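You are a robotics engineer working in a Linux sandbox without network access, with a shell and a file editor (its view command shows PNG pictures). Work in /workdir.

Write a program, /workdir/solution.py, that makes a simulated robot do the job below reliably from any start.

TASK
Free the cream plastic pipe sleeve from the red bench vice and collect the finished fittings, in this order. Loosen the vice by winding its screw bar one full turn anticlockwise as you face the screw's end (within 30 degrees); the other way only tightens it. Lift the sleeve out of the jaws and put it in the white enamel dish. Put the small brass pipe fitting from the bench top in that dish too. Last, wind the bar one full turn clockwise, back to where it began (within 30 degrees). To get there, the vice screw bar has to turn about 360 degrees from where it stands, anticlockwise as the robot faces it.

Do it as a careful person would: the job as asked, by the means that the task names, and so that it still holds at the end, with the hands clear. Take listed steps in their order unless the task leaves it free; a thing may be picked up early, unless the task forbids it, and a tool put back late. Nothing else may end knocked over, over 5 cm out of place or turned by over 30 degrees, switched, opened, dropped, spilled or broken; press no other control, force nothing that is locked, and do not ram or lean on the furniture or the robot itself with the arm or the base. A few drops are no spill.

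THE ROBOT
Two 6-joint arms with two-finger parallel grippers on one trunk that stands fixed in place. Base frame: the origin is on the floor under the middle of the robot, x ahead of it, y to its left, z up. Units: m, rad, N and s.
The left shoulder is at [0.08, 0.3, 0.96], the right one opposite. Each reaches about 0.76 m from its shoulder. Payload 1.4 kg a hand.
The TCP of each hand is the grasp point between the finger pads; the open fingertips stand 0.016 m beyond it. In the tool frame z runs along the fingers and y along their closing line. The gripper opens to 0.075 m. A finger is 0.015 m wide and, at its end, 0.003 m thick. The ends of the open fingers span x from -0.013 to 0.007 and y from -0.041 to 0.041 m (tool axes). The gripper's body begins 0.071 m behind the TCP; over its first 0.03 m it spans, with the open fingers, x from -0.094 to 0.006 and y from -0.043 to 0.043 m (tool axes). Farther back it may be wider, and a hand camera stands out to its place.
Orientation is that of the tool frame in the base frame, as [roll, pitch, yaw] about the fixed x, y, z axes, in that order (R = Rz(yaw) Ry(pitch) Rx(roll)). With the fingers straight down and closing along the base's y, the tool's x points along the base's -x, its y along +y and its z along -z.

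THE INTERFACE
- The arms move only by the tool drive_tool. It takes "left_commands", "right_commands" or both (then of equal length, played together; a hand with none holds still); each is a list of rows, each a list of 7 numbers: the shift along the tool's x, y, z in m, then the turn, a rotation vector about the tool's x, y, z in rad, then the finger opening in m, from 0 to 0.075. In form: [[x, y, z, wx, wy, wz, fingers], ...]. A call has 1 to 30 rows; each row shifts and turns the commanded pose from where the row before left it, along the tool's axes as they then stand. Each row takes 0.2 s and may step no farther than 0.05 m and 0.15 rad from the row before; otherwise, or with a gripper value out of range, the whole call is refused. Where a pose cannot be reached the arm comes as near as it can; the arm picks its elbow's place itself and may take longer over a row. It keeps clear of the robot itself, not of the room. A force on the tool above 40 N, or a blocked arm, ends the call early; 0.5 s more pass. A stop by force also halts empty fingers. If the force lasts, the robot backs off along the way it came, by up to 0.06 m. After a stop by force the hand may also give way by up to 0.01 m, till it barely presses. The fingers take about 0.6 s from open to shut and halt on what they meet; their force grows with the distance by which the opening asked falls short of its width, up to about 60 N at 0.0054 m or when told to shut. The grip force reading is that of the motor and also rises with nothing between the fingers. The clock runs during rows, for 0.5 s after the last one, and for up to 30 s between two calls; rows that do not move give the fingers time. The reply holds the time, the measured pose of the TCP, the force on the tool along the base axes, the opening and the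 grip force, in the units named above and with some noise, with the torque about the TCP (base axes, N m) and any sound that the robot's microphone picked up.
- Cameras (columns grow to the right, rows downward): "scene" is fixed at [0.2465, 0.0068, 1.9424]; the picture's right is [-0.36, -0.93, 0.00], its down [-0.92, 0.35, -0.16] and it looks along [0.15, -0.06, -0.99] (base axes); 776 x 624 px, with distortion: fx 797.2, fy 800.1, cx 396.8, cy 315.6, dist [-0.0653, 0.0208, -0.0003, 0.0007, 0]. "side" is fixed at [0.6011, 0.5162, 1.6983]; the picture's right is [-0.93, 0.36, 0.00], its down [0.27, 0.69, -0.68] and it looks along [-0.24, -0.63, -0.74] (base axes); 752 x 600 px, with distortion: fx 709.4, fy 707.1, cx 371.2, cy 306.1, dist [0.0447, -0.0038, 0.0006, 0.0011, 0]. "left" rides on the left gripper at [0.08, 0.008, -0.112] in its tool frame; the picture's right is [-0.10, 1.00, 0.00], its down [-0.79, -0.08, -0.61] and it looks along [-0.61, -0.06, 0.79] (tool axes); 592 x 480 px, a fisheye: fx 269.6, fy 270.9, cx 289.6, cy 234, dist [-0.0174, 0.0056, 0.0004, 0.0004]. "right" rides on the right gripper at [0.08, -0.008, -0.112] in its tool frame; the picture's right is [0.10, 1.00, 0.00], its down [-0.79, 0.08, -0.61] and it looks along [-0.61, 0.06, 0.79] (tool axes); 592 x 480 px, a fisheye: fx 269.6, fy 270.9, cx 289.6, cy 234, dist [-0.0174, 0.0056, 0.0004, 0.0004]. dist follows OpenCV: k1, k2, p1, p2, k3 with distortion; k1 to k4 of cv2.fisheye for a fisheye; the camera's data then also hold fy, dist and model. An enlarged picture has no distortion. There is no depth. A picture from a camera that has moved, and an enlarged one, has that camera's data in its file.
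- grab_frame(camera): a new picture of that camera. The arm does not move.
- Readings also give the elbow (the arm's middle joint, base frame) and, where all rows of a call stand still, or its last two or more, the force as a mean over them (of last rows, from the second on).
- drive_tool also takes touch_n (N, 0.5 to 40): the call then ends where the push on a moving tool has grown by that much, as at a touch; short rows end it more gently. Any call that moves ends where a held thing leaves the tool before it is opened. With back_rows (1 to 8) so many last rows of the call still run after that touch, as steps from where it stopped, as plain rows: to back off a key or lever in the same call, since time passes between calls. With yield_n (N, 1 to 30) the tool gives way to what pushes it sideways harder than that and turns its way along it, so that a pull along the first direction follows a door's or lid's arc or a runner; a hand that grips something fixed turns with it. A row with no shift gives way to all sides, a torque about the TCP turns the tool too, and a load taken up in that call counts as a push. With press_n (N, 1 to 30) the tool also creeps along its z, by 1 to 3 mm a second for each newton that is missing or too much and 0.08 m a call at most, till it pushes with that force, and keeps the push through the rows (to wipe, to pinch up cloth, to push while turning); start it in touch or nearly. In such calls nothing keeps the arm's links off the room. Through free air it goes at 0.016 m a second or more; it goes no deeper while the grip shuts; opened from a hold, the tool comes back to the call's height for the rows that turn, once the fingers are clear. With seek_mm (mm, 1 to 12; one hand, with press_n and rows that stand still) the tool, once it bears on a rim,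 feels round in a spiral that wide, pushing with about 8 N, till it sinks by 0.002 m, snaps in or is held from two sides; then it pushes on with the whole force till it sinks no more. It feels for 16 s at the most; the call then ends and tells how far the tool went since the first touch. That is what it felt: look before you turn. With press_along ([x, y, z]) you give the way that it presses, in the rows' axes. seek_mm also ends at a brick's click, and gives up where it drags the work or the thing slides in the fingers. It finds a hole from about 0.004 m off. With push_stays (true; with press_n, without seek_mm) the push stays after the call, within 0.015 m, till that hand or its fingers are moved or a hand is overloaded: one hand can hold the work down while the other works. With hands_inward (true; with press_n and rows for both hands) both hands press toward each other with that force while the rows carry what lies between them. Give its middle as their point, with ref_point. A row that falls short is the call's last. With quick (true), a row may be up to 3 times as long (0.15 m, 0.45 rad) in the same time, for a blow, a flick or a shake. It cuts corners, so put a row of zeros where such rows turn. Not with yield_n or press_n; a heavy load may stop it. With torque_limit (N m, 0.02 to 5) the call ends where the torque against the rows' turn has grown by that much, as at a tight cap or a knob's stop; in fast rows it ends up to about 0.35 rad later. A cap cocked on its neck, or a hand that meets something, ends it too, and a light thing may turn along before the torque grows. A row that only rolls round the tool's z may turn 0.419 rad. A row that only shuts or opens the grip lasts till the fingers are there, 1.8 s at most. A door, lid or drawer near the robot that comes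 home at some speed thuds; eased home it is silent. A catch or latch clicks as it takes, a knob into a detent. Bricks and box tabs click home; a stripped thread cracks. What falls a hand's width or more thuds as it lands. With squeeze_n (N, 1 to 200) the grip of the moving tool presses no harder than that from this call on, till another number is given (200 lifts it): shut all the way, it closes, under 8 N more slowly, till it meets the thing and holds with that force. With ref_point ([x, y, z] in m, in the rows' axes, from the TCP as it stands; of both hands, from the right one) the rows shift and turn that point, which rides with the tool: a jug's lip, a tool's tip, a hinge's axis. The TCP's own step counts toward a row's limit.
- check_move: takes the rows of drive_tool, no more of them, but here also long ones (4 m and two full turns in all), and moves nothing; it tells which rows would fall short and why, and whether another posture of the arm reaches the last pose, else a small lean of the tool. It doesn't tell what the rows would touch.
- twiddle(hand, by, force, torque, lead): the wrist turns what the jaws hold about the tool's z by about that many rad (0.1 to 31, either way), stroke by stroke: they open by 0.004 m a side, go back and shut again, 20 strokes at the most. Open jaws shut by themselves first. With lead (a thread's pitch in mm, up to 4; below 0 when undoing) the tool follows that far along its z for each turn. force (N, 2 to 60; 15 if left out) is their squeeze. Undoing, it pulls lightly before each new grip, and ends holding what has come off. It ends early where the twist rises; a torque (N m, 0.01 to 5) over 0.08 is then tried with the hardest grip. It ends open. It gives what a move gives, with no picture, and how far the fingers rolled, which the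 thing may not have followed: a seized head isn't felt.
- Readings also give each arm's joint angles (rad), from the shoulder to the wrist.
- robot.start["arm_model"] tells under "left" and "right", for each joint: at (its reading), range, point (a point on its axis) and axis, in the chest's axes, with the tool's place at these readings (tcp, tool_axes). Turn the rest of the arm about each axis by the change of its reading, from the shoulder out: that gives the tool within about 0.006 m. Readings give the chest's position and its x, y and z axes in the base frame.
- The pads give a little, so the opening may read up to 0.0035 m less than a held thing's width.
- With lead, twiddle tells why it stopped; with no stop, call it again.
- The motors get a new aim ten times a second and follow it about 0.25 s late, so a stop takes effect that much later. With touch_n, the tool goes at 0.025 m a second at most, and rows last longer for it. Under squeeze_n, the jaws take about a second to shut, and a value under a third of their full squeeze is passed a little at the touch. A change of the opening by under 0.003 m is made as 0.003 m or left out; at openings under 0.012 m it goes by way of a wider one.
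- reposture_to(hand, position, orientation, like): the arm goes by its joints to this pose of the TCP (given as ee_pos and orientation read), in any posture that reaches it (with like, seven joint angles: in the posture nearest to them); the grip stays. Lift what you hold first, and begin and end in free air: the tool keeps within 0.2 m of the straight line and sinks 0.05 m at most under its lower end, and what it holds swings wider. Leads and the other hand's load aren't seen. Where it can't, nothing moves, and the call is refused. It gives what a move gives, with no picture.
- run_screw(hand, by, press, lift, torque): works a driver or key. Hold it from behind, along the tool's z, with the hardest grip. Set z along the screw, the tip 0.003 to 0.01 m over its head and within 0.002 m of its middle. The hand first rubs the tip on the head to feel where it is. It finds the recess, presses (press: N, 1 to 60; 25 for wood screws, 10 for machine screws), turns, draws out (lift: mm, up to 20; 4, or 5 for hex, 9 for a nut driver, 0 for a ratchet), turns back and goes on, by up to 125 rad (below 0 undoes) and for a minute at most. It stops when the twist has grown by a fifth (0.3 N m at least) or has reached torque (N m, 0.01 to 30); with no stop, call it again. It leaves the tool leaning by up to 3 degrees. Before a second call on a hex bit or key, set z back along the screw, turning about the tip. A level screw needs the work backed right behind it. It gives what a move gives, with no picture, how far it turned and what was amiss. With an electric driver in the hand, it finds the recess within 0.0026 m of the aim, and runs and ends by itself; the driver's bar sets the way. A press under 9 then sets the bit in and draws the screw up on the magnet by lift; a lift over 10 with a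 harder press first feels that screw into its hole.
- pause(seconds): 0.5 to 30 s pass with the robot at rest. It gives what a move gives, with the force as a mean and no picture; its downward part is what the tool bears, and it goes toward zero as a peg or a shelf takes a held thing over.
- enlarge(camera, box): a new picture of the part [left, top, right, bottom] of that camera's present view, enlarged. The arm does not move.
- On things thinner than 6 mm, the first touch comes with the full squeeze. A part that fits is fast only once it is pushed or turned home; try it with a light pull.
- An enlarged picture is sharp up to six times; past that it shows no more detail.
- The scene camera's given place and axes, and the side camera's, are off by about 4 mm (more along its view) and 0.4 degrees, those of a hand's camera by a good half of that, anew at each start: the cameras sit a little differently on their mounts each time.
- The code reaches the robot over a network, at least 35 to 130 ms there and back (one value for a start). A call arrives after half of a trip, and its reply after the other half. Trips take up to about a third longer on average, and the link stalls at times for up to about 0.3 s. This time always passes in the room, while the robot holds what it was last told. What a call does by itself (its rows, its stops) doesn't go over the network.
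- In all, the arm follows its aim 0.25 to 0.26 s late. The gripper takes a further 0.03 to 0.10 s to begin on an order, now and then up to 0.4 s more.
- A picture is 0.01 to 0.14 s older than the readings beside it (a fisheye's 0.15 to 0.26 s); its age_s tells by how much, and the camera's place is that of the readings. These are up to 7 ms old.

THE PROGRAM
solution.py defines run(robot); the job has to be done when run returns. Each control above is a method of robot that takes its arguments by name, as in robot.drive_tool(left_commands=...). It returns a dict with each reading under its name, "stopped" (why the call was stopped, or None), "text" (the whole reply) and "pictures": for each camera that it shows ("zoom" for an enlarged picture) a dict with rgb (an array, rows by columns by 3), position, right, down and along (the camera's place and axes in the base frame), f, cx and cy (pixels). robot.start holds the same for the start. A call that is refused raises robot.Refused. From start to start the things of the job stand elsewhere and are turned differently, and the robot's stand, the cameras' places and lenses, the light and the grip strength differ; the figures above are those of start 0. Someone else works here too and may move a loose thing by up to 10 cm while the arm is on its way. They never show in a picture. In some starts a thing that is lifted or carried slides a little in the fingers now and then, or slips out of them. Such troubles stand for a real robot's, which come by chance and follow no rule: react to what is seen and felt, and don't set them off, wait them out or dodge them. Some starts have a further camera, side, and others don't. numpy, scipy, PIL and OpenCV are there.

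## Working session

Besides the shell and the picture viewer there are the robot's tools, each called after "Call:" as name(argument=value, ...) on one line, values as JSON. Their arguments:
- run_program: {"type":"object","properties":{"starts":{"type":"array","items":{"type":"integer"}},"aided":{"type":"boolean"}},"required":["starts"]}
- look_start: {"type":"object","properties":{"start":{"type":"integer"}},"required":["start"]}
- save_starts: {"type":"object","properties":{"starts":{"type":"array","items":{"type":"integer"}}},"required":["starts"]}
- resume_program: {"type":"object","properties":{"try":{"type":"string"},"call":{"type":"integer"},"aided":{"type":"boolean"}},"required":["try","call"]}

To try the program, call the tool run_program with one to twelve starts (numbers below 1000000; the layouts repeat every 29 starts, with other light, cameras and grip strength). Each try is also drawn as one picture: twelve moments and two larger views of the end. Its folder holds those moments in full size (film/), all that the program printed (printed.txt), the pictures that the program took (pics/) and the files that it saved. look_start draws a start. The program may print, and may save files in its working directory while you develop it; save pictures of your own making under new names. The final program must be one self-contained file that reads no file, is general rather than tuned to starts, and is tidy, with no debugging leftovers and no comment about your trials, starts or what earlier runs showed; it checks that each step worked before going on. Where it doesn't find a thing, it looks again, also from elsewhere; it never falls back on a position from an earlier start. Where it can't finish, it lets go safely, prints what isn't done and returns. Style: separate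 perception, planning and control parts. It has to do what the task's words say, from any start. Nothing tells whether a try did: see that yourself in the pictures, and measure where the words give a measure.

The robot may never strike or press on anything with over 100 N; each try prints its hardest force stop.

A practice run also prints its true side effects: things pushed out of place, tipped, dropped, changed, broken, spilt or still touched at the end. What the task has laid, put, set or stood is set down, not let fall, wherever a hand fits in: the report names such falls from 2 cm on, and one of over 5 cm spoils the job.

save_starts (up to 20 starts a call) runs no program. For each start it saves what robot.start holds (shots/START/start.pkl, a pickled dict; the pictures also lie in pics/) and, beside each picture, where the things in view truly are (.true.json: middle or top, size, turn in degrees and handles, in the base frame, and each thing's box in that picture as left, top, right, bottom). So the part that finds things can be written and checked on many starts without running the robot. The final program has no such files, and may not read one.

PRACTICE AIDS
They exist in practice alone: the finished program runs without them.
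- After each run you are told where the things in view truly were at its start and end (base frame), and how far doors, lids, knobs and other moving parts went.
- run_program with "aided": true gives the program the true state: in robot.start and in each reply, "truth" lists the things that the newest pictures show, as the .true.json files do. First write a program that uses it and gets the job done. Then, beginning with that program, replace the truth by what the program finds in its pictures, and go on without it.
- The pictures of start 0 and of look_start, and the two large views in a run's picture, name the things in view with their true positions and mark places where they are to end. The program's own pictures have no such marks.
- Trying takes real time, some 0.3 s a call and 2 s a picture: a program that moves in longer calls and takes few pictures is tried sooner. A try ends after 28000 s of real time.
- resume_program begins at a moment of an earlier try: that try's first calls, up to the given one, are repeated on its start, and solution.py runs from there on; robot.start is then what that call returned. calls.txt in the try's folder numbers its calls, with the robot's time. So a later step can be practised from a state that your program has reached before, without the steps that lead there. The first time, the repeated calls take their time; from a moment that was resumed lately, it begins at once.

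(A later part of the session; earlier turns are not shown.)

View /workdir/v/m0.jpg

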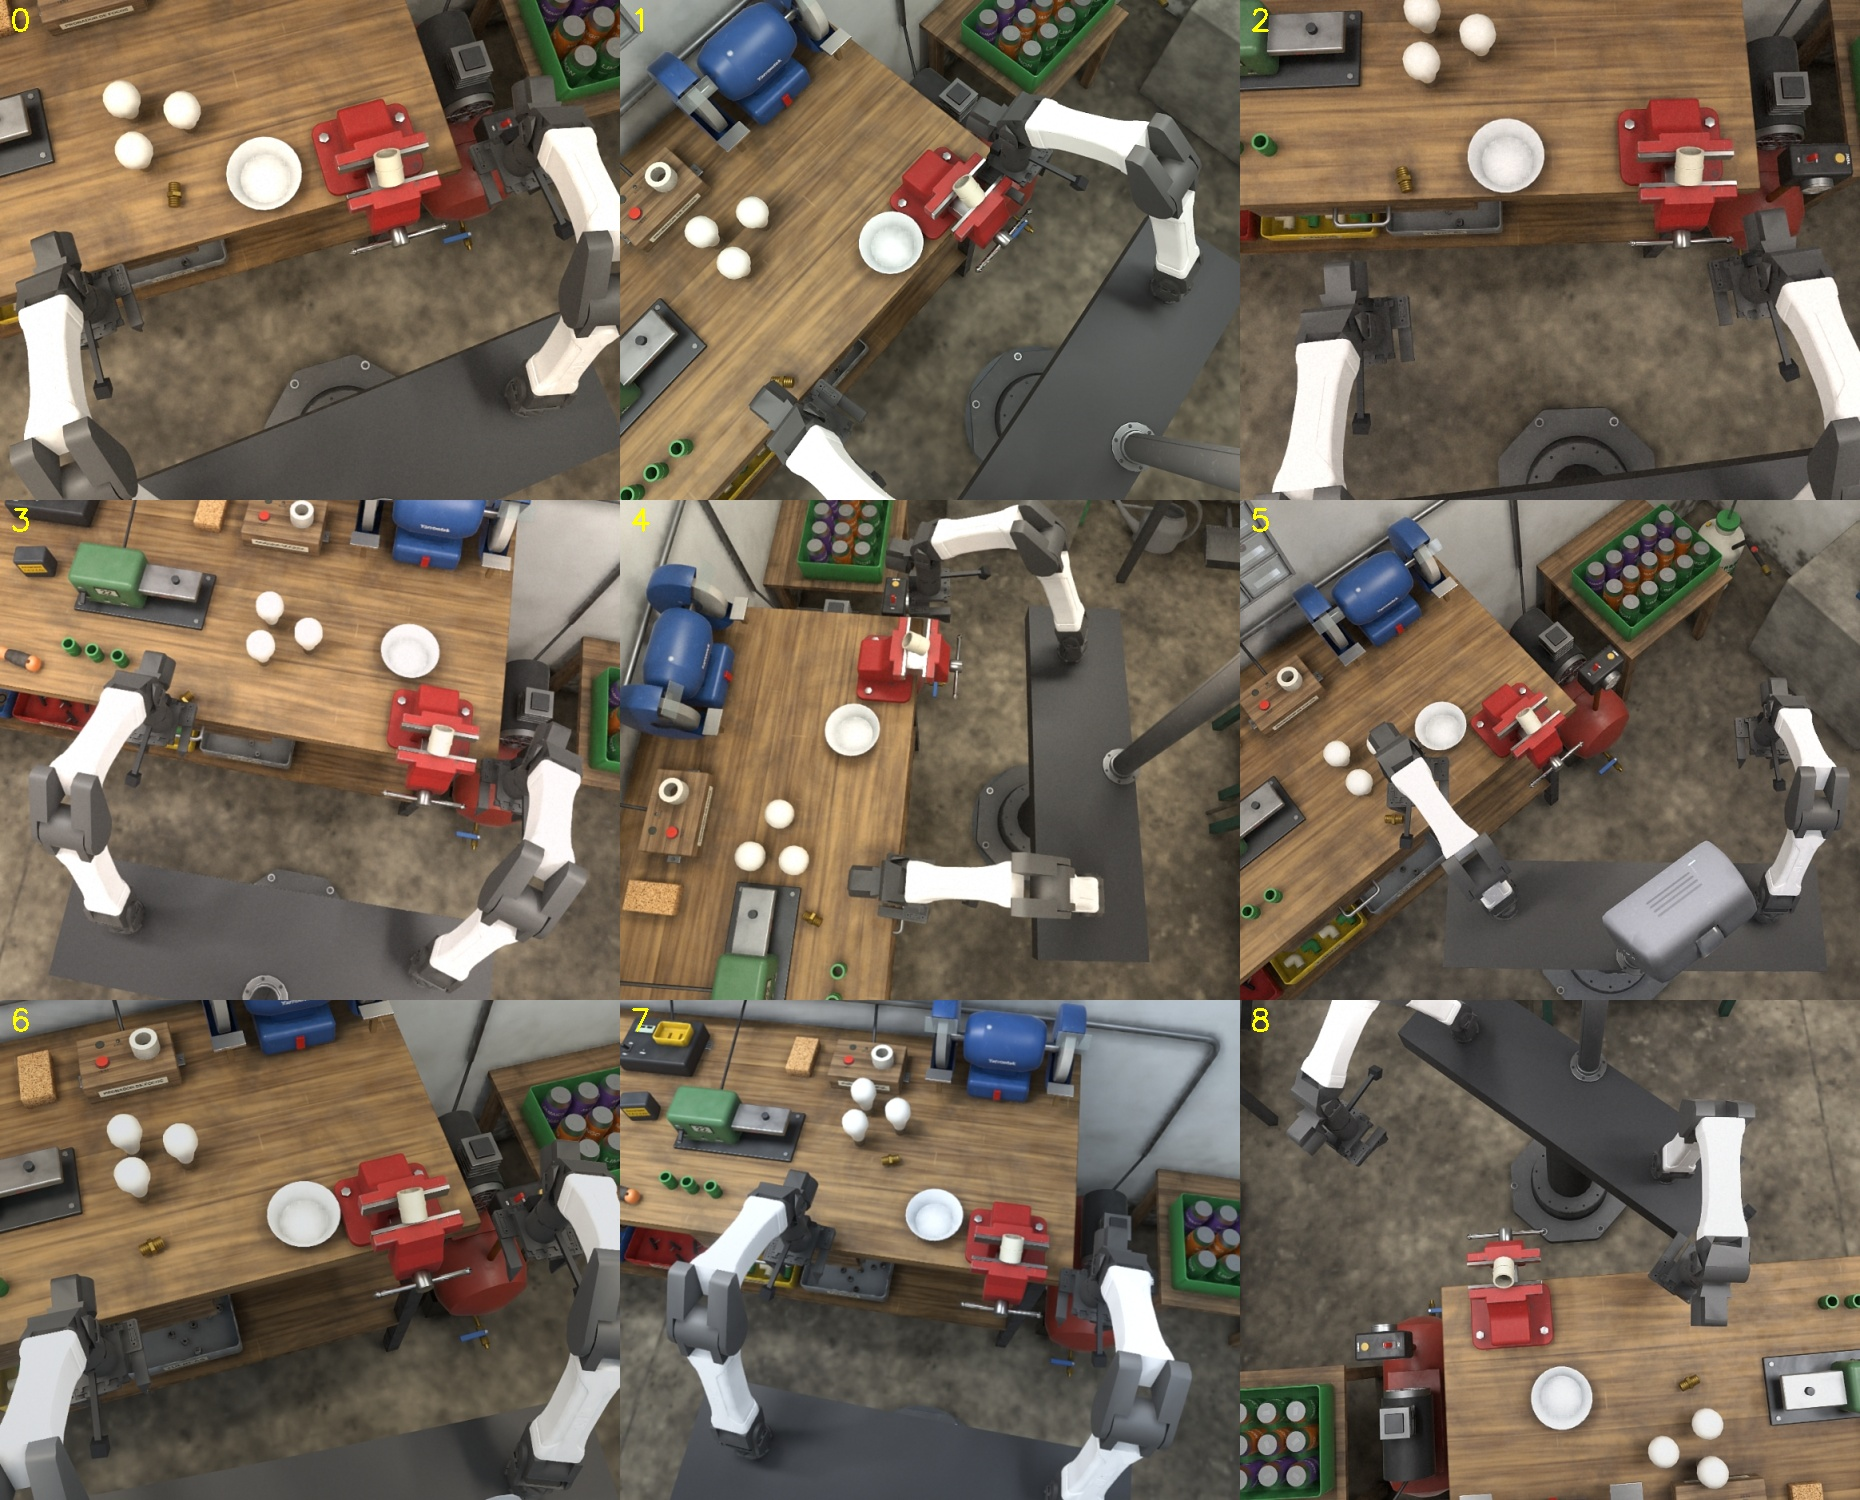

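View /workdir/v/m1.jpg

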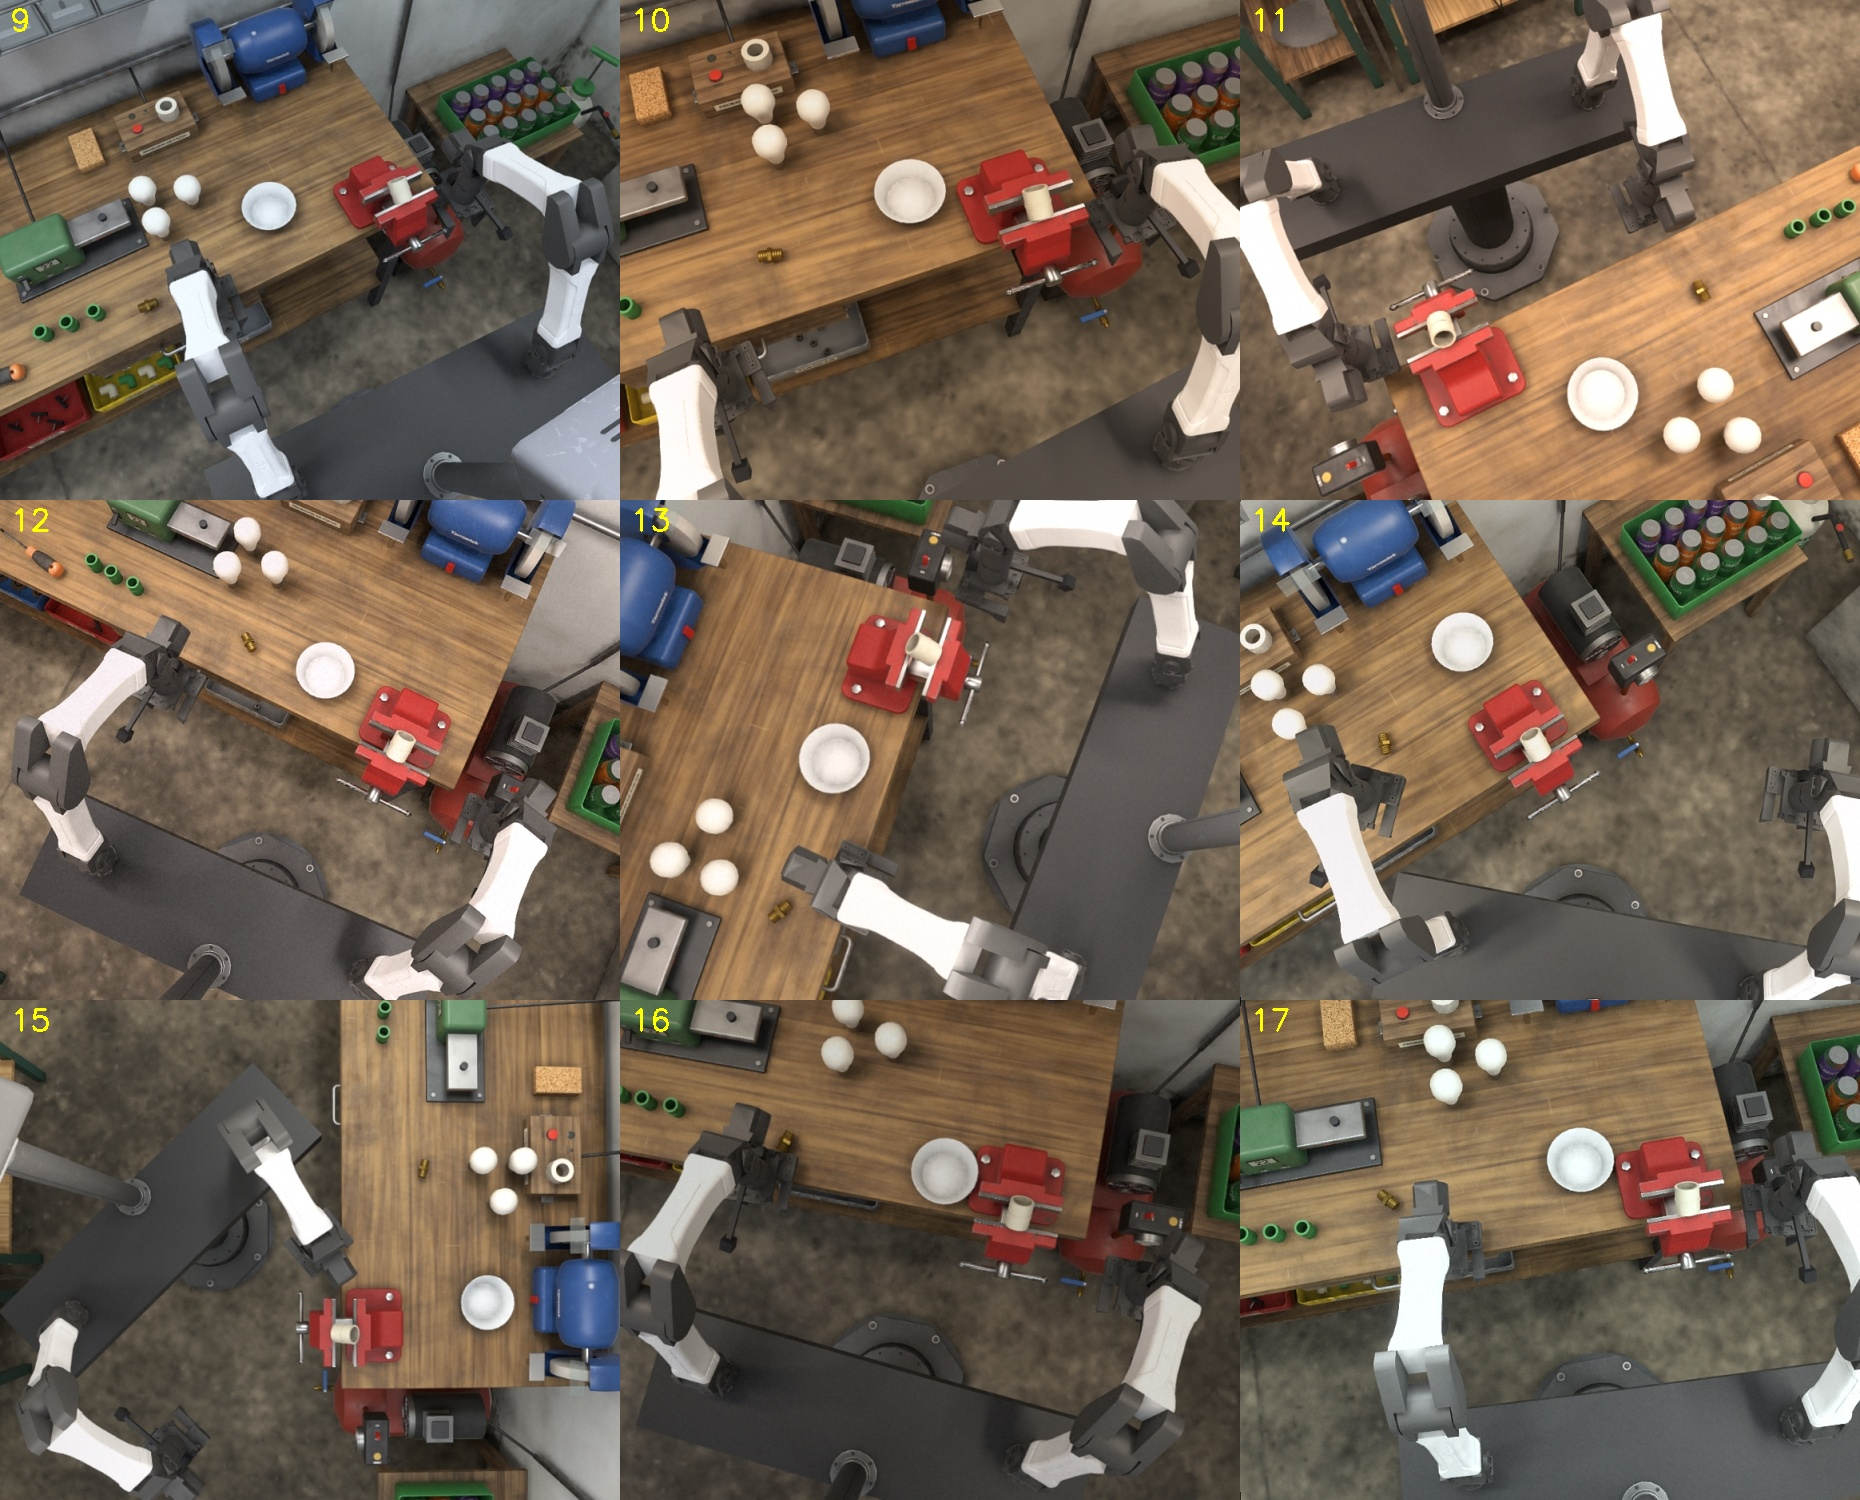

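View /workdir/v/m2.jpg

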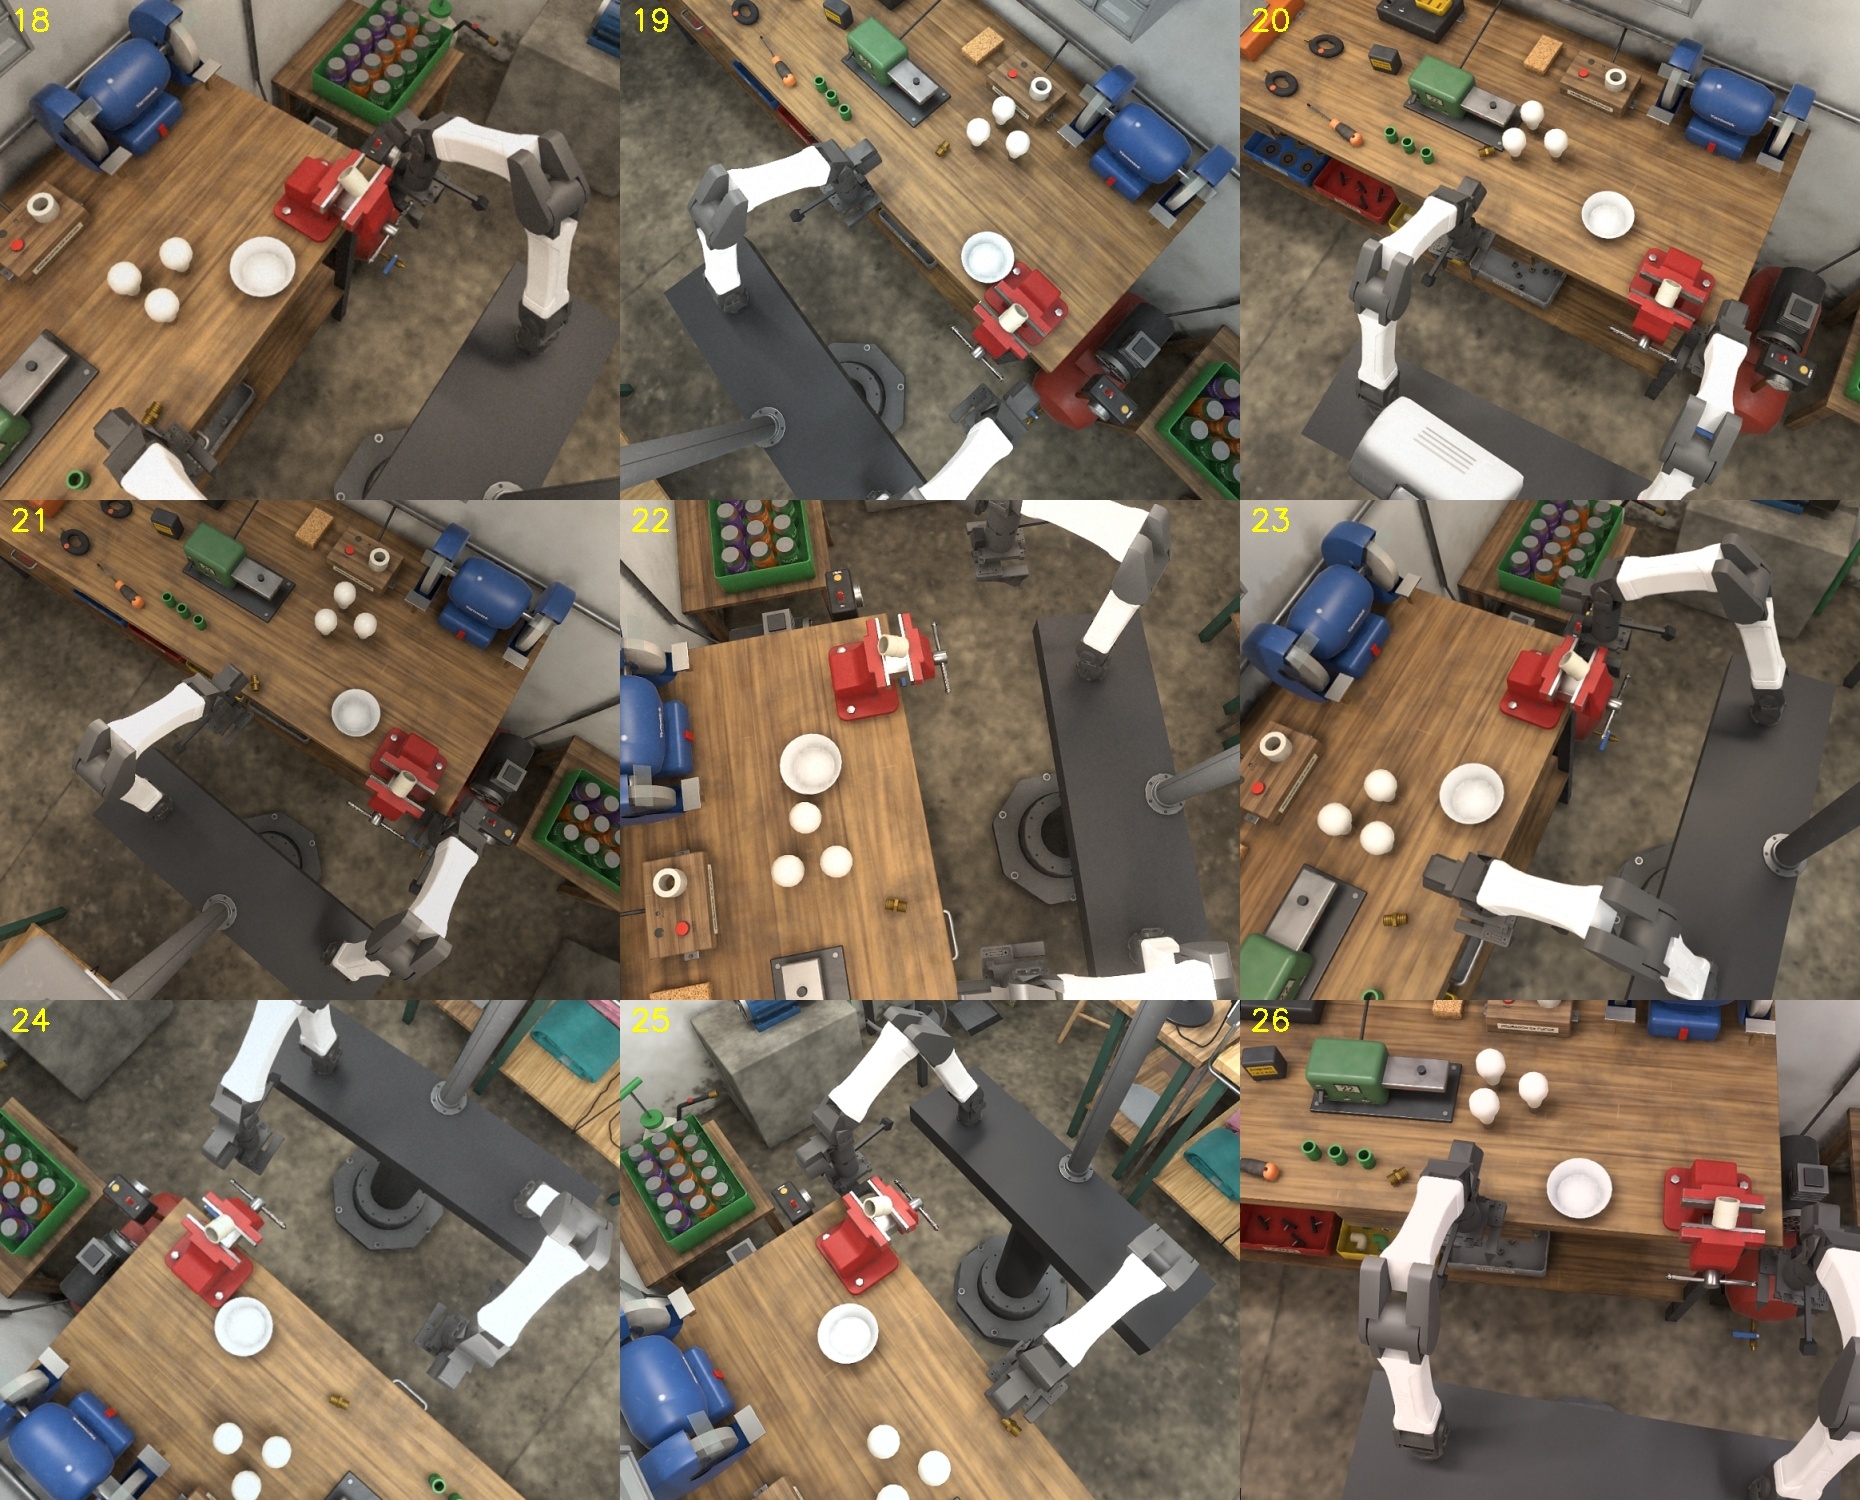

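```bash
cd /workdir; cat > solution.py <<'E'
import numpy as np, cv2, pickle
def proj(p,P):
    d=np.asarray(P)-p['position']; c=np.array([d@p['right'],d@p['down'],d@p['along']])
    return np.array([p['cx']+p['f']*c[0]/c[2],p['cy']+p['f']*c[1]/c[2]])
def run(robot):
    s=robot.start
    T={t['name']:t for t in s['truth']} if isinstance(s['truth'],list) else s['truth']
    print(T.keys())
    print([x for x in dir(robot) if not x.startswith('_')])
    for cam in ['scene','side']:
        for name,h in [('vice jaw',110),('vice screw bar',70),('pvc sleeve',55),('brass nipple',55),('enamel dish',65)]:
            u=proj(s['pictures'][cam],T[name]['centre'])
            try:
                r=robot.enlarge(camera=cam,box=[int(u[0]-h),int(u[1]-h),int(u[0]+h),int(u[1]+h)])
                z=r['pictures']['zoom']
                print(cam,name,u,r['text'],{k:(v if k!='rgb' else v.shape) for k,v in z.items()}, r.keys())
            except robot.Refused as e: print(e)
    r=robot.drive_tool(right_commands=[[0,0,-0.03,0,0,0,0.075]]*5)
    print(r['text']); print(r.keys(), r['pictures'].keys())
    r=robot.check_move(right_commands=[[0,0,-0.03,0,0,0,0.075],[-0.8,0,0,0,0,0,0.075]])
    print(r['text']); print(r.keys())
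E
```

```text
(no output)
```

Call:
run_program(starts=[0], aided=true)

```text
start 0: the program ran to its end; ended at 2 s after 12 calls; force stops 0; side effects: none; picture: runs/003_start0/film.png
truly, at the start (base frame, m): vice screw bar middle [0.374, -0.187, 0.947], turned to 2160.0 degrees (shut 0.0, open 200.0); pvc sleeve middle [0.466, -0.196, 1.037], turned -5.0 degrees; enamel dish middle [0.555, -0.023, 0.919], turned -96.0 degrees; brass nipple middle [0.58, 0.129, 0.914], turned -20.0 degrees; vice jaw middle [0.449, -0.194, 0.971], slid to 0.036 (shut 0.0, open 0.08); compressor switch middle [0.545, -0.529, 0.712], turned to -0.0 degrees (shut 0.0, open 44.0); pipe coupling middle [0.624, 0.466, 0.919], turned -5.0 degrees; light bulb middle [0.651, 0.159, 0.954], turned -5.0 degrees; compressor relief valve middle [0.539, -0.589, 0.703], slid to -0.0 (shut 0.0, open 0.003); pipe coupling middle [0.632, 0.524, 0.919], turned -5.0 degrees; water pump pliers middle [0.726, 0.332, 0.747], turned -5.0 degrees; pliers drawer middle [0.733, 0.332, 0.753], slid to 0.0 (shut 0.0, open 0.3); pipe coupling middle [0.642, 0.579, 0.919], turned -5.0 degrees; blown light bulb middle [0.688, 0.065, 0.954], turned -5.0 degrees; light bulb middle [0.741, 0.151, 0.954], turned -5.0 degrees; pipe welder switch middle [0.745, 0.562, 0.951], turned to -0.0 degrees (shut 0.0, open 44.0)
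truly, at the end (base frame, m): vice screw bar middle [0.374, -0.187, 0.947], turned to 2160.0 degrees (shut 0.0, open 200.0); pvc sleeve middle [0.466, -0.196, 1.037], turned -5.0 degrees; enamel dish middle [0.555, -0.023, 0.919], turned -96.0 degrees; brass nipple middle [0.58, 0.129, 0.914], turned -20.0 degrees; vice jaw middle [0.449, -0.194, 0.971], slid to 0.036 (shut 0.0, open 0.08); pipe coupling middle [0.624, 0.466, 0.919], turned -5.0 degrees; light bulb middle [0.651, 0.159, 0.954], turned -5.0 degrees; pipe coupling middle [0.632, 0.524, 0.919], turned -5.0 degrees; water pump pliers middle [0.726, 0.332, 0.747], turned -5.0 degrees; pliers drawer middle [0.733, 0.332, 0.753], slid to 0.0 (shut 0.0, open 0.3); compressor switch middle [0.545, -0.529, 0.712], turned to -0.0 degrees (shut 0.0, open 44.0); pipe coupling middle [0.642, 0.579, 0.919], turned -5.0 degrees; blown light bulb middle [0.688, 0.065, 0.954], turned -5.0 degrees; light bulb middle [0.741, 0.151, 0.954], turned -5.0 degrees; compressor relief valve middle [0.539, -0.589, 0.703], slid to -0.0 (shut 0.0, open 0.003); pipe welder switch middle [0.745, 0.562, 0.951], turned to -0.0 degrees (shut 0.0, open 44.0)
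truly, parts that move: vice screw bar turns from 0 (shut) to 200 (open) degrees: 2160 at the start, 2160 to 2160 on the way, 2160 at the end; vice jaw slides from 0 (shut) to 80 (open) mm: 36 at the start, 36 to 36 on the way, 36 at the end; compressor switch turns from 0 (shut) to 44 (open) degrees: -0 at the start, -0 to -0 on the way, -0 at the end; compressor relief valve slides from 0 (shut) to 3 (open) mm: -0 at the start, -0 to -0 on the way, -0 at the end; pliers drawer slides from 0 (shut) to 300 (open) mm: 0 at the start, 0 to 0 on the way, 0 at the end; pipe welder switch turns from 0 (shut) to 44 (open) degrees: -0 at the start, -0 to -0 on the way, -0 at the end
and cy of its own {'position': array([0.6011, 0.5162, 1.6983]), 'right': array([-0.9332,  0.3593,  0.    ]), 'down': array([ 0.265 ,  0.6883, -0.6753]), 'along': array([-0.2427, -0.6302, -0.7375]), 'f': 3893.5, 'cx': 940.1, 'cy': -903.8, 'age_s': 0.035, 'rgb': (599, 752, 3)} dict_keys(['stopped', 'text', '5.49 times; it has an f, cx and cy of its own', 'truth', 'pictures'])
side enamel dish [255.70520667 415.61705005] 4.61 times; it has an f, cx and cy of its own {'position': array([0.6011, 0.5162, 1.6983]), 'right': array([-0.9332,  0.3593,  0.    ]), 'down': array([ 0.265 ,  0.6883, -0.6753]), 'along': array([-0.2427, -0.6302, -0.7375]), 'f': 3267.3, 'cx': 909.9, 'cy': -202.1, 'age_s': 0.028, 'rgb': (599, 752, 3)} dict_keys(['stopped', 'text', '4.61 times; it has an f, cx and cy of its own', 'truth', 'pictures'])
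clock: 2.2
left_ee_pos: [0.3983, 0.301, 0.885]
left_orientation: [-3.133, 0.005, -3.14]
left_ft_force: [1.2, -0.1, -0.6]
left_torque: [0.04, -0.02, 0.02]
left_width: 0.075
left_finger_force: 0.2
left_joint angles: [-0.007, 0.466, 0.0, 1.627, 1.044, 1.562, -0.005]
left_elbow: [0.1991, 0.3008, 1.1959]
right_ee_pos: [0.3772, -0.4089, 1.0117]
right_orientation: [-3.133, 0.004, -3.131]
right_ft_force: [-4.3, 2.1, -2.7]
right_torque: [-0.02, -0.03, -0.04]
right_width: 0.075
right_finger_force: 0.0
right_joint angles: [-0.288, 0.426, 0.0, 1.18, 1.531, 1.578, -0.298]
right_elbow: [0.1839, -0.3368, 1.2001]
right hand out of reach, approached as far as the arm can: row 5 (row 5: joint 4 at its end (1 is at the shoulder); short by 0.024 m and 0.0 rad)
right joints allow a turn about the tool's z of: [2.443, -1.745]
chest position: [-0.0, -0.0001, 0.9599]
chest axes: [[1.0, 0.0, 0.0], [0.0, 1.0, 0.0], [0.0, 0.0, 1.0]]
dict_keys(['stopped', 'text', 'clock', 'left_ee_pos', 'left_orientation', 'left_ft_force', 'left_torque', 'left_width', 'left_finger_force', 'left_joint angles', 'left_elbow', 'right_ee_pos', 'right_orientation', 'right_ft_force', 'right_torque', 'right_width', 'right_finger_force', 'right_joint angles', 'right_elbow', 'right hand out of reach, approached as far as the arm can', "right joints allow a turn about the tool's z of", 'chest position', 'chest axes', 'truth', 'pictures']) dict_keys([])
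right hand would fall short: row 1, 2 (row 1: joint 4 at its end (1 is at the shoulder); short by 0.029 m and 0.0 rad; no clear posture reaches the last pose from here)
dict_keys(['stopped', 'text', 'right hand would fall short', 'truth', 'pictures'])
```

```bash
cd /workdir; ls runs/003_start0 runs/003_start0/*/; head -c 1500 runs/003_start0/printed.txt; cat runs/003_start0/calls.txt; cat > mk.py <<'E'
import sys,cv2,numpy as np
out,cols,w=sys.argv[1],int(sys.argv[2]),int(sys.argv[3]); fs=sys.argv[4:]
h=int(w*0.8); ims=[]
for f in fs:
    im=cv2.resize(cv2.imread(f),(w,h),interpolation=cv2.INTER_AREA); cv2.putText(im,'/'.join(f.split('/')[1::2])[-34:],(4,16),0,0.5,(0,255,255),1); ims.append(im)
while len(ims)%cols: ims.append(ims[0]*0)
cv2.imwrite(out,np.vstack([np.hstack(ims[i:i+cols]) for i in range(0,len(ims),cols)]))
E
python3 mk.py v/a.jpg 3 620 $(ls runs/003_start0/pics/*zoom*.png | head -9)
```

```text
runs/003_start0:
calls.txt
film
film.png
pics
printed.txt
solution.py

runs/003_start0/film/:
00_0s.png
01_0s.png
02_0s.png
03_0s.png
04_0s.png
05_0s.png
06_2s.png
07_2s.png
08_2s.png
09_2s.png
10_2s.png
11_2s.png

runs/003_start0/pics/:
000_left.json
000_left.png
000_right.json
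000_right.png
000_scene.json
000_scene.png
000_side.json
000_side.png
001_zoom.json
001_zoom.png
002_zoom.json
002_zoom.png
003_zoom.json
003_zoom.png
004_zoom.json
004_zoom.png
005_zoom.json
005_zoom.png
006_zoom.json
006_zoom.png
007_zoom.json
007_zoom.png
008_zoom.json
008_zoom.png
009_zoom.json
009_zoom.png
010_zoom.json
010_zoom.png
dict_keys(['vice screw bar', 'pvc sleeve', 'enamel dish', 'brass nipple', 'vice jaw', 'compressor switch', 'pipe coupling', 'light bulb', 'compressor relief valve', 'water pump pliers', 'pliers drawer', 'blown light bulb', 'pipe welder switch'])
['Refused', 'start']
scene vice jaw [488.00705504 236.71406342] 2.85 times; it has an f, cx and cy of its own {'position': array([0.2465, 0.0068, 1.9424]), 'right': array([-0.3597, -0.9331,  0.    ]), 'down': array([-0.9206,  0.3549, -0.1633]), 'along': array([ 0.1524, -0.0587, -0.9866]), 'f': 2270.6, 'cx': 126.3, 'cy': 541.7, 'age_s': 0.037, 'rgb': (628, 776, 3)} dict_keys(['stopped', 'text', '2.85 times; it has an f, cx and cy of its own', 'truth', 'pictures'])
scene vice screw bar [503.03341359 297.01936901] 4.49 times; it has an f, cx and cy of its own {'position': array([0.2465, 0.0068, 1.9424]), 'right': array([-0.3597, -0.9331,  0.    ]), 'down': array([-0.9206,  0.3549, -0.1633]), 'along': array([ 0.1524, -0.0587, -0.9866]), 'f': 3579.1, 'cx': -90.2, 'cy': 397.7, 'age_s': 0.031, 'rgb': (628, 776, 3)} dict_keys(['stopped', 'text', '4.49 times; it has an f, cx and cy of its own', 'truth', 'pictures'])
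scene pvc sleeve [490.46270503 208.42017149] 5.70 times; it has an f, cx and cy of its own {'position': array([0.2465, 0.0068, 1.9424]), 'right': array([-0.3597, -0.9331,  0.    ]), 'down': array([-0.9206,  0.3549, -0.1633]), 'along': array([ 0.1524, -0.0587, -0.9866]), 'f': 4543.0, 'cx': -145.1, 'cy': 927.0, 'age_s': 0.034, 'rgb':1 0.1 s enlarge
2 0.1 s enlarge
3 0.2 s enlarge
4 0.3 s enlarge
5 0.3 s enlarge
6 0.4 s enlarge
7 0.5 s enlarge
8 0.5 s enlarge
9 0.6 s enlarge
10 0.7 s enlarge
11 2.2 s drive_tool
12 2.3 s check_move
```

View /workdir/v/a.jpg

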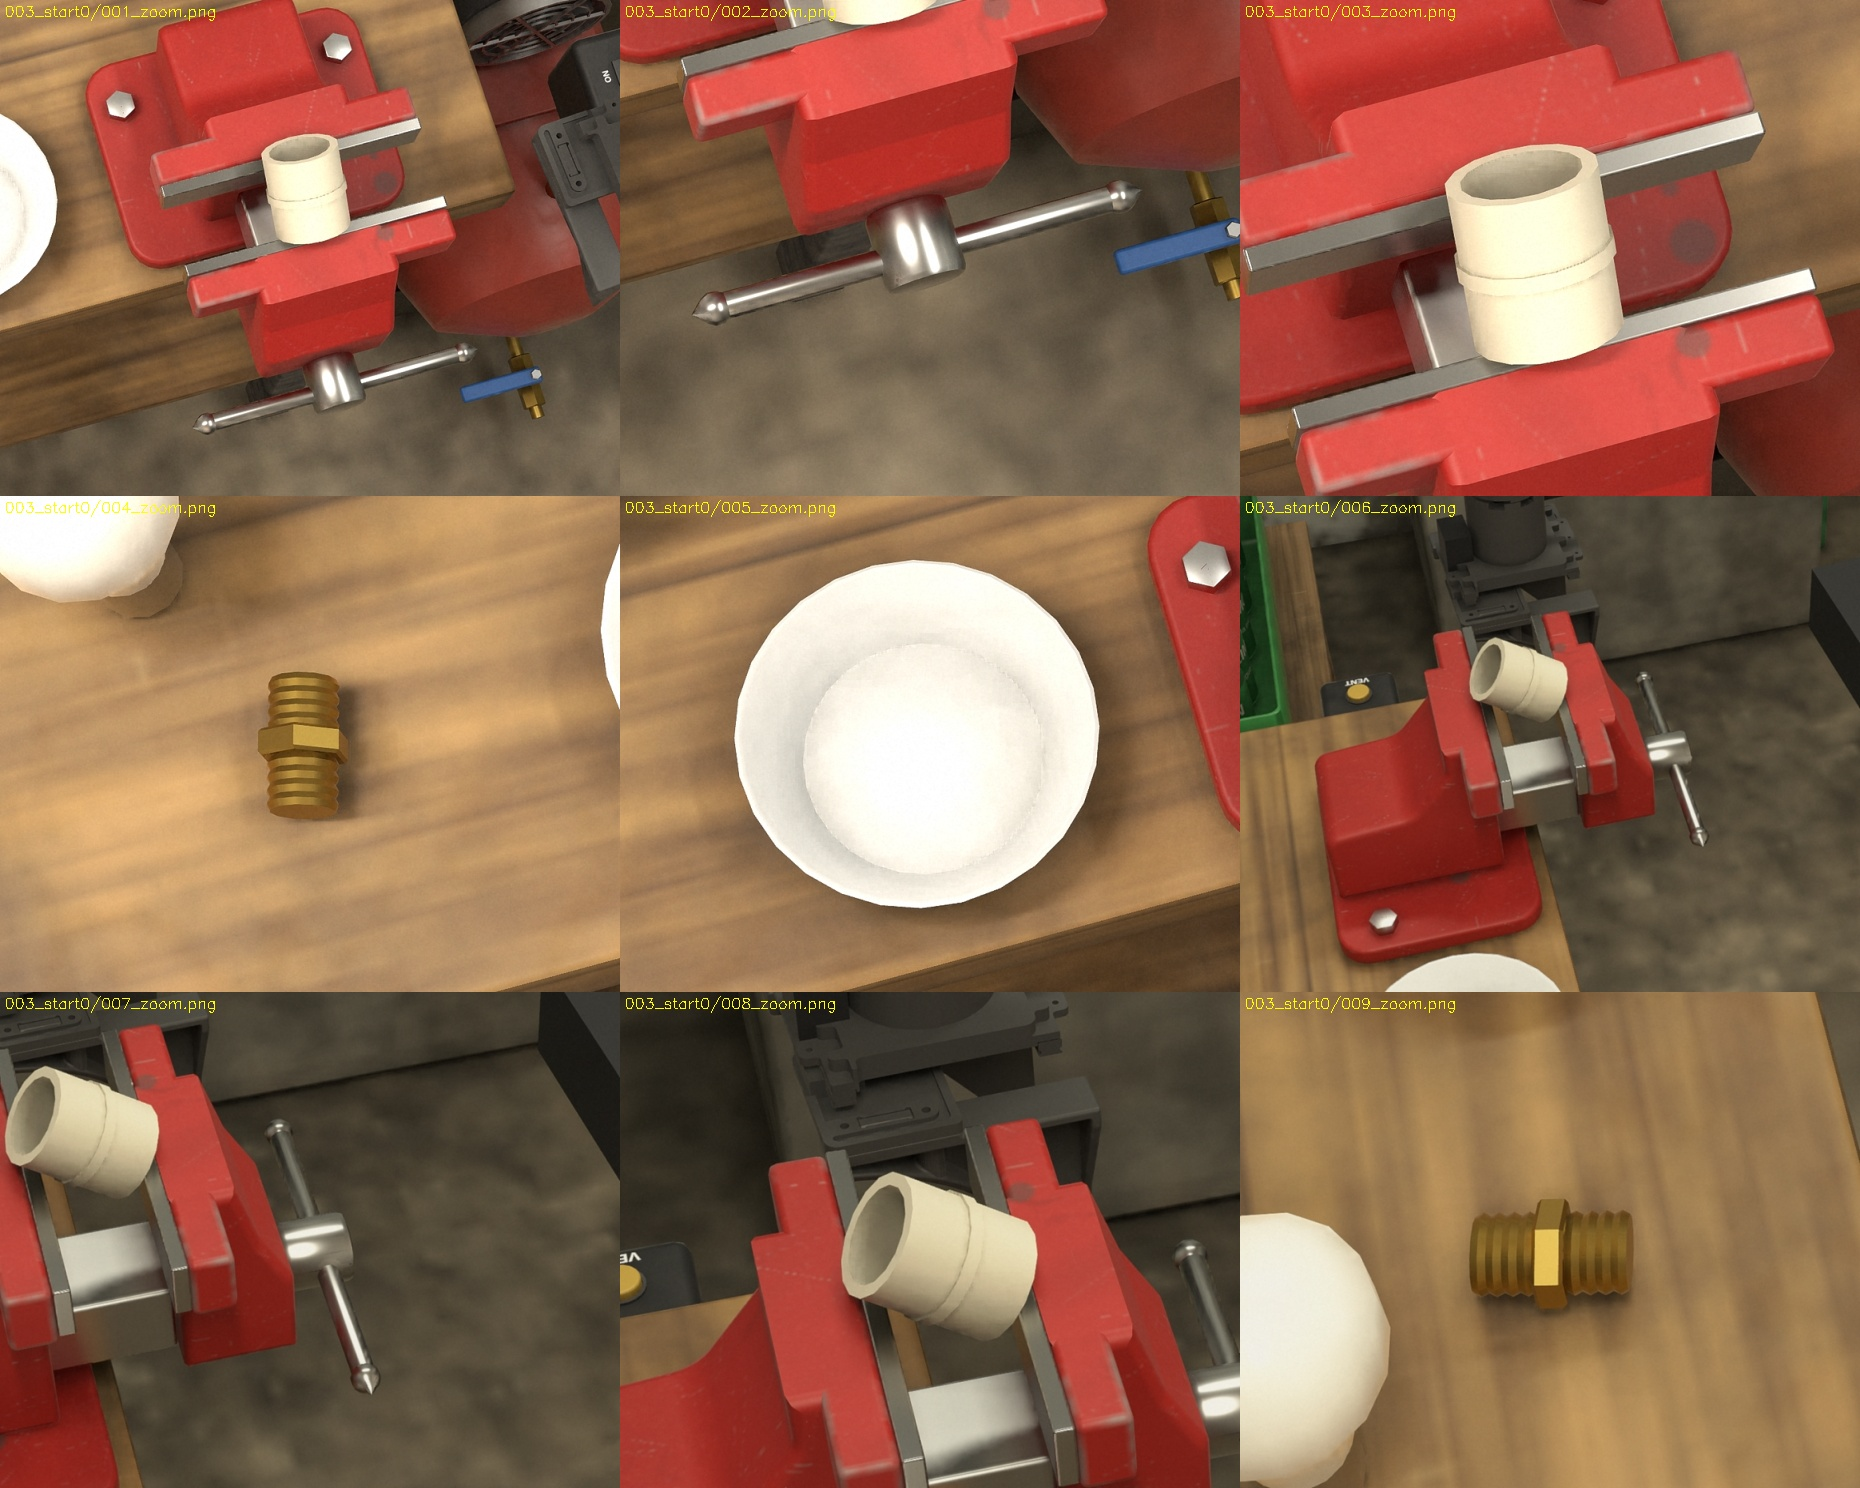

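```bash
cd /workdir; mkdir -p dev; cat > dev/kin.py <<'E'
import numpy as np, pickle
from scipy.spatial.transform import Rotation as Rot
class Arm:
    def __init__(s,start,hand):
        m=start['arm_model'][hand]; idx=[i for i in range(7) if np.linalg.norm(m['axis'][i])>.5]; s.idx=idx
        c=np.array(start['chest position'])
        s.ax=np.array(m['axis'])[idx]; s.ax/=np.linalg.norm(s.ax,axis=1)[:,None]
        s.pt=np.array(m['point'])[idx]+c; s.at=np.array(m['at'])[idx]; s.rng=np.array(m['range'])[idx]
        s.tcp=np.array(m['tcp'])+c; s.R=Rot.from_matrix(np.array(m['tool_axes']).T).as_matrix()
    def fk(s,q):
        R=np.eye(3);t=np.zeros(3);A=[];P=[]
        Rs=Rot.from_rotvec(s.ax*(q-s.at)[:,None]).as_matrix()
        for i in range(6):
            A.append(R@s.ax[i]);P.append(R@s.pt[i]+t)
            t=t+R@(s.pt[i]-Rs[i]@s.pt[i]);R=R@Rs[i]
        return R@s.tcp+t,R@s.R,np.array(A),np.array(P)
    def ik(s,p,R,q0,it=40):
        q=q0.copy()
        for _ in range(it):
            p1,R1,A,P=s.fk(q)
            e=np.r_[p-p1,0.2*Rot.from_matrix(R@R1.T).as_rotvec()]
            if np.linalg.norm(e)<1e-4: break
            J=np.vstack([np.cross(A,p1-P).T,0.2*A.T])
            dq=J.T@np.linalg.solve(J@J.T+1e-5*np.eye(6),e)
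            q=np.clip(q+dq*min(1,0.5/np.abs(dq).max()),s.rng[:,0]-.3,s.rng[:,1]+.3)
        return q,np.linalg.norm(e),min((q-s.rng[:,0]).min(),(s.rng[:,1]-q).min())
def toolR(yaw,pitch,roll=0):
    # pitch: 0 straight down, pi/2 level
    return Rot.from_euler('z',yaw).as_matrix()@Rot.from_euler('y',-pitch).as_matrix()@np.diag([-1.,1,-1])@Rot.from_euler('z',roll).as_matrix()
if __name__=='__main__':
    np.set_printoptions(precision=4,suppress=True,linewidth=150)
    for k in (0,5):
      st=pickle.load(open(f'shots/{k}/start.pkl','rb'))
      for h in ('left','right'):
        a=Arm(st,h); p,R,A,P=a.fk(np.array([0,0,0,0,np.pi/2,0])); print(h,p,R,np.c_[A,P],sep='\n')
        print(Rot.from_euler('xyz',st[h+'_orientation']).as_matrix()-a.R)
E
python3 dev/kin.py
```

```text
left
[0.0641 0.2999 1.7093]
[[ 1.     -0.0002 -0.    ]
 [ 0.0002  1.     -0.    ]
 [ 0.      0.      1.    ]]
[[ 0.      0.     -1.      0.06    0.2999  0.919 ]
 [-0.0001  1.      0.      0.08    0.2999  0.9599]
 [-0.0001  1.     -0.      0.08    0.2999  1.2239]
 [-0.0001  1.      0.      0.02    0.2998  1.469 ]
 [-1.     -0.0001  0.     -0.0195  0.2999  1.543 ]
 [ 0.      0.     -1.      0.02    0.2999  1.5783]]
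[[-0.      0.001  -0.0003]
 [ 0.001  -0.     -0.0006]
 [ 0.0003 -0.0006  0.    ]]
right
[ 0.064  -0.3001  1.7092]
[[ 1.  0. -0.]
 [-0.  1. -0.]
 [ 0.  0.  1.]]
[[ 0.      0.      1.      0.06   -0.3001  0.919 ]
 [-0.      1.      0.      0.08   -0.3001  0.9599]
 [-0.      1.      0.      0.08   -0.3001  1.2239]
 [-0.      1.     -0.      0.02   -0.3001  1.4689]
 [ 1.      0.      0.0001 -0.0195 -0.3001  1.5429]
 [-0.     -0.      1.      0.02   -0.3001  1.5782]]
[[-0.      0.0002 -0.0001]
 [ 0.0002  0.      0.0007]
 [ 0.0001  0.0007 -0.    ]]
left
[0.0641 0.3    1.7095]
[[ 1.      0.     -0.    ]
 [-0.      1.     -0.0001]
 [ 0.      0.0001  1.    ]]
[[ 0.      0.     -1.      0.0601  0.3     0.9192]
 [ 0.      1.      0.      0.0801  0.3     0.9601]
 [ 0.      1.      0.      0.0801  0.2999  1.2241]
 [ 0.      1.     -0.      0.0201  0.3     1.4691]
 [-1.      0.     -0.0001 -0.0194  0.3001  1.5431]
 [ 0.0001  0.0001 -1.      0.0201  0.3     1.5784]]
[[-0.      0.0004 -0.0004]
 [ 0.0004  0.     -0.001 ]
 [ 0.0004 -0.001  -0.    ]]
right
[ 0.0641 -0.3     1.7093]
[[ 1.      0.0001  0.0001]
 [-0.0001  1.      0.0001]
 [-0.0001 -0.0001  1.    ]]
[[ 0.      0.      1.      0.0601 -0.3     0.9192]
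 [ 0.      1.      0.      0.0801 -0.3     0.9601]
 [ 0.      1.      0.      0.0801 -0.3     1.224 ]
 [ 0.      1.      0.      0.02   -0.2999  1.4691]
 [ 1.     -0.     -0.0001 -0.0194 -0.3     1.5431]
 [ 0.0001  0.0001  1.      0.02   -0.3     1.5784]]
[[-0.      0.0007  0.0001]
 [ 0.0007 -0.     -0.0007]
 [-0.0001 -0.0007  0.    ]]
```

Call:
save_starts(starts=[40,41,42,43,44,45,46,47,48,49,50,51,52,53,54,55,56,57,58,59])

```text
shots/40: start.pkl, pics/000_scene.true.json, pics/000_right.true.json, pics/000_left.true.json, pics/000_side.true.json
shots/41: start.pkl, pics/000_scene.true.json, pics/000_right.true.json, pics/000_left.true.json, pics/000_side.true.json
shots/42: start.pkl, pics/000_scene.true.json, pics/000_right.true.json, pics/000_left.true.json, pics/000_side.true.json
shots/43: start.pkl, pics/000_scene.true.json, pics/000_right.true.json, pics/000_left.true.json, pics/000_side.true.json
shots/44: start.pkl, pics/000_scene.true.json, pics/000_right.true.json, pics/000_left.true.json, pics/000_side.true.json
shots/45: start.pkl, pics/000_scene.true.json, pics/000_right.true.json, pics/000_left.true.json, pics/000_side.true.json
shots/46: start.pkl, pics/000_scene.true.json, pics/000_right.true.json, pics/000_left.true.json, pics/000_side.true.json
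shots/47: start.pkl, pics/000_scene.true.json, pics/000_right.true.json, pics/000_left.true.json, pics/000_side.true.json
shots/48: start.pkl, pics/000_scene.true.json, pics/000_right.true.json, pics/000_left.true.json, pics/000_side.true.json
shots/49: start.pkl, pics/000_scene.true.json, pics/000_right.true.json, pics/000_left.true.json, pics/000_side.true.json
shots/50: start.pkl, pics/000_scene.true.json, pics/000_right.true.json, pics/000_left.true.json, pics/000_side.true.json
shots/51: start.pkl, pics/000_scene.true.json, pics/000_right.true.json, pics/000_left.true.json, pics/000_side.true.json
shots/52: start.pkl, pics/000_scene.true.json, pics/000_right.true.json, pics/000_left.true.json, pics/000_side.true.json
shots/53: start.pkl, pics/000_scene.true.json, pics/000_right.true.json, pics/000_left.true.json, pics/000_side.true.json
shots/54: start.pkl, pics/000_scene.true.json, pics/000_right.true.json, pics/000_left.true.json, pics/000_side.true.json
shots/55: start.pkl, pics/000_scene.true.json, pics/000_right.true.json, pics/000_left.true.json, pics/000_side.true.json
shots/56: start.pkl, pics/000_scene.true.json, pics/000_right.true.json, pics/000_left.true.json, pics/000_side.true.json
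shots/57: start.pkl, pics/000_scene.true.json, pics/000_right.true.json, pics/000_left.true.json, pics/000_side.true.json
shots/58: start.pkl, pics/000_scene.true.json, pics/000_right.true.json, pics/000_left.true.json, pics/000_side.true.json
shots/59: start.pkl, pics/000_scene.true.json, pics/000_right.true.json, pics/000_left.true.json, pics/000_side.true.json
```

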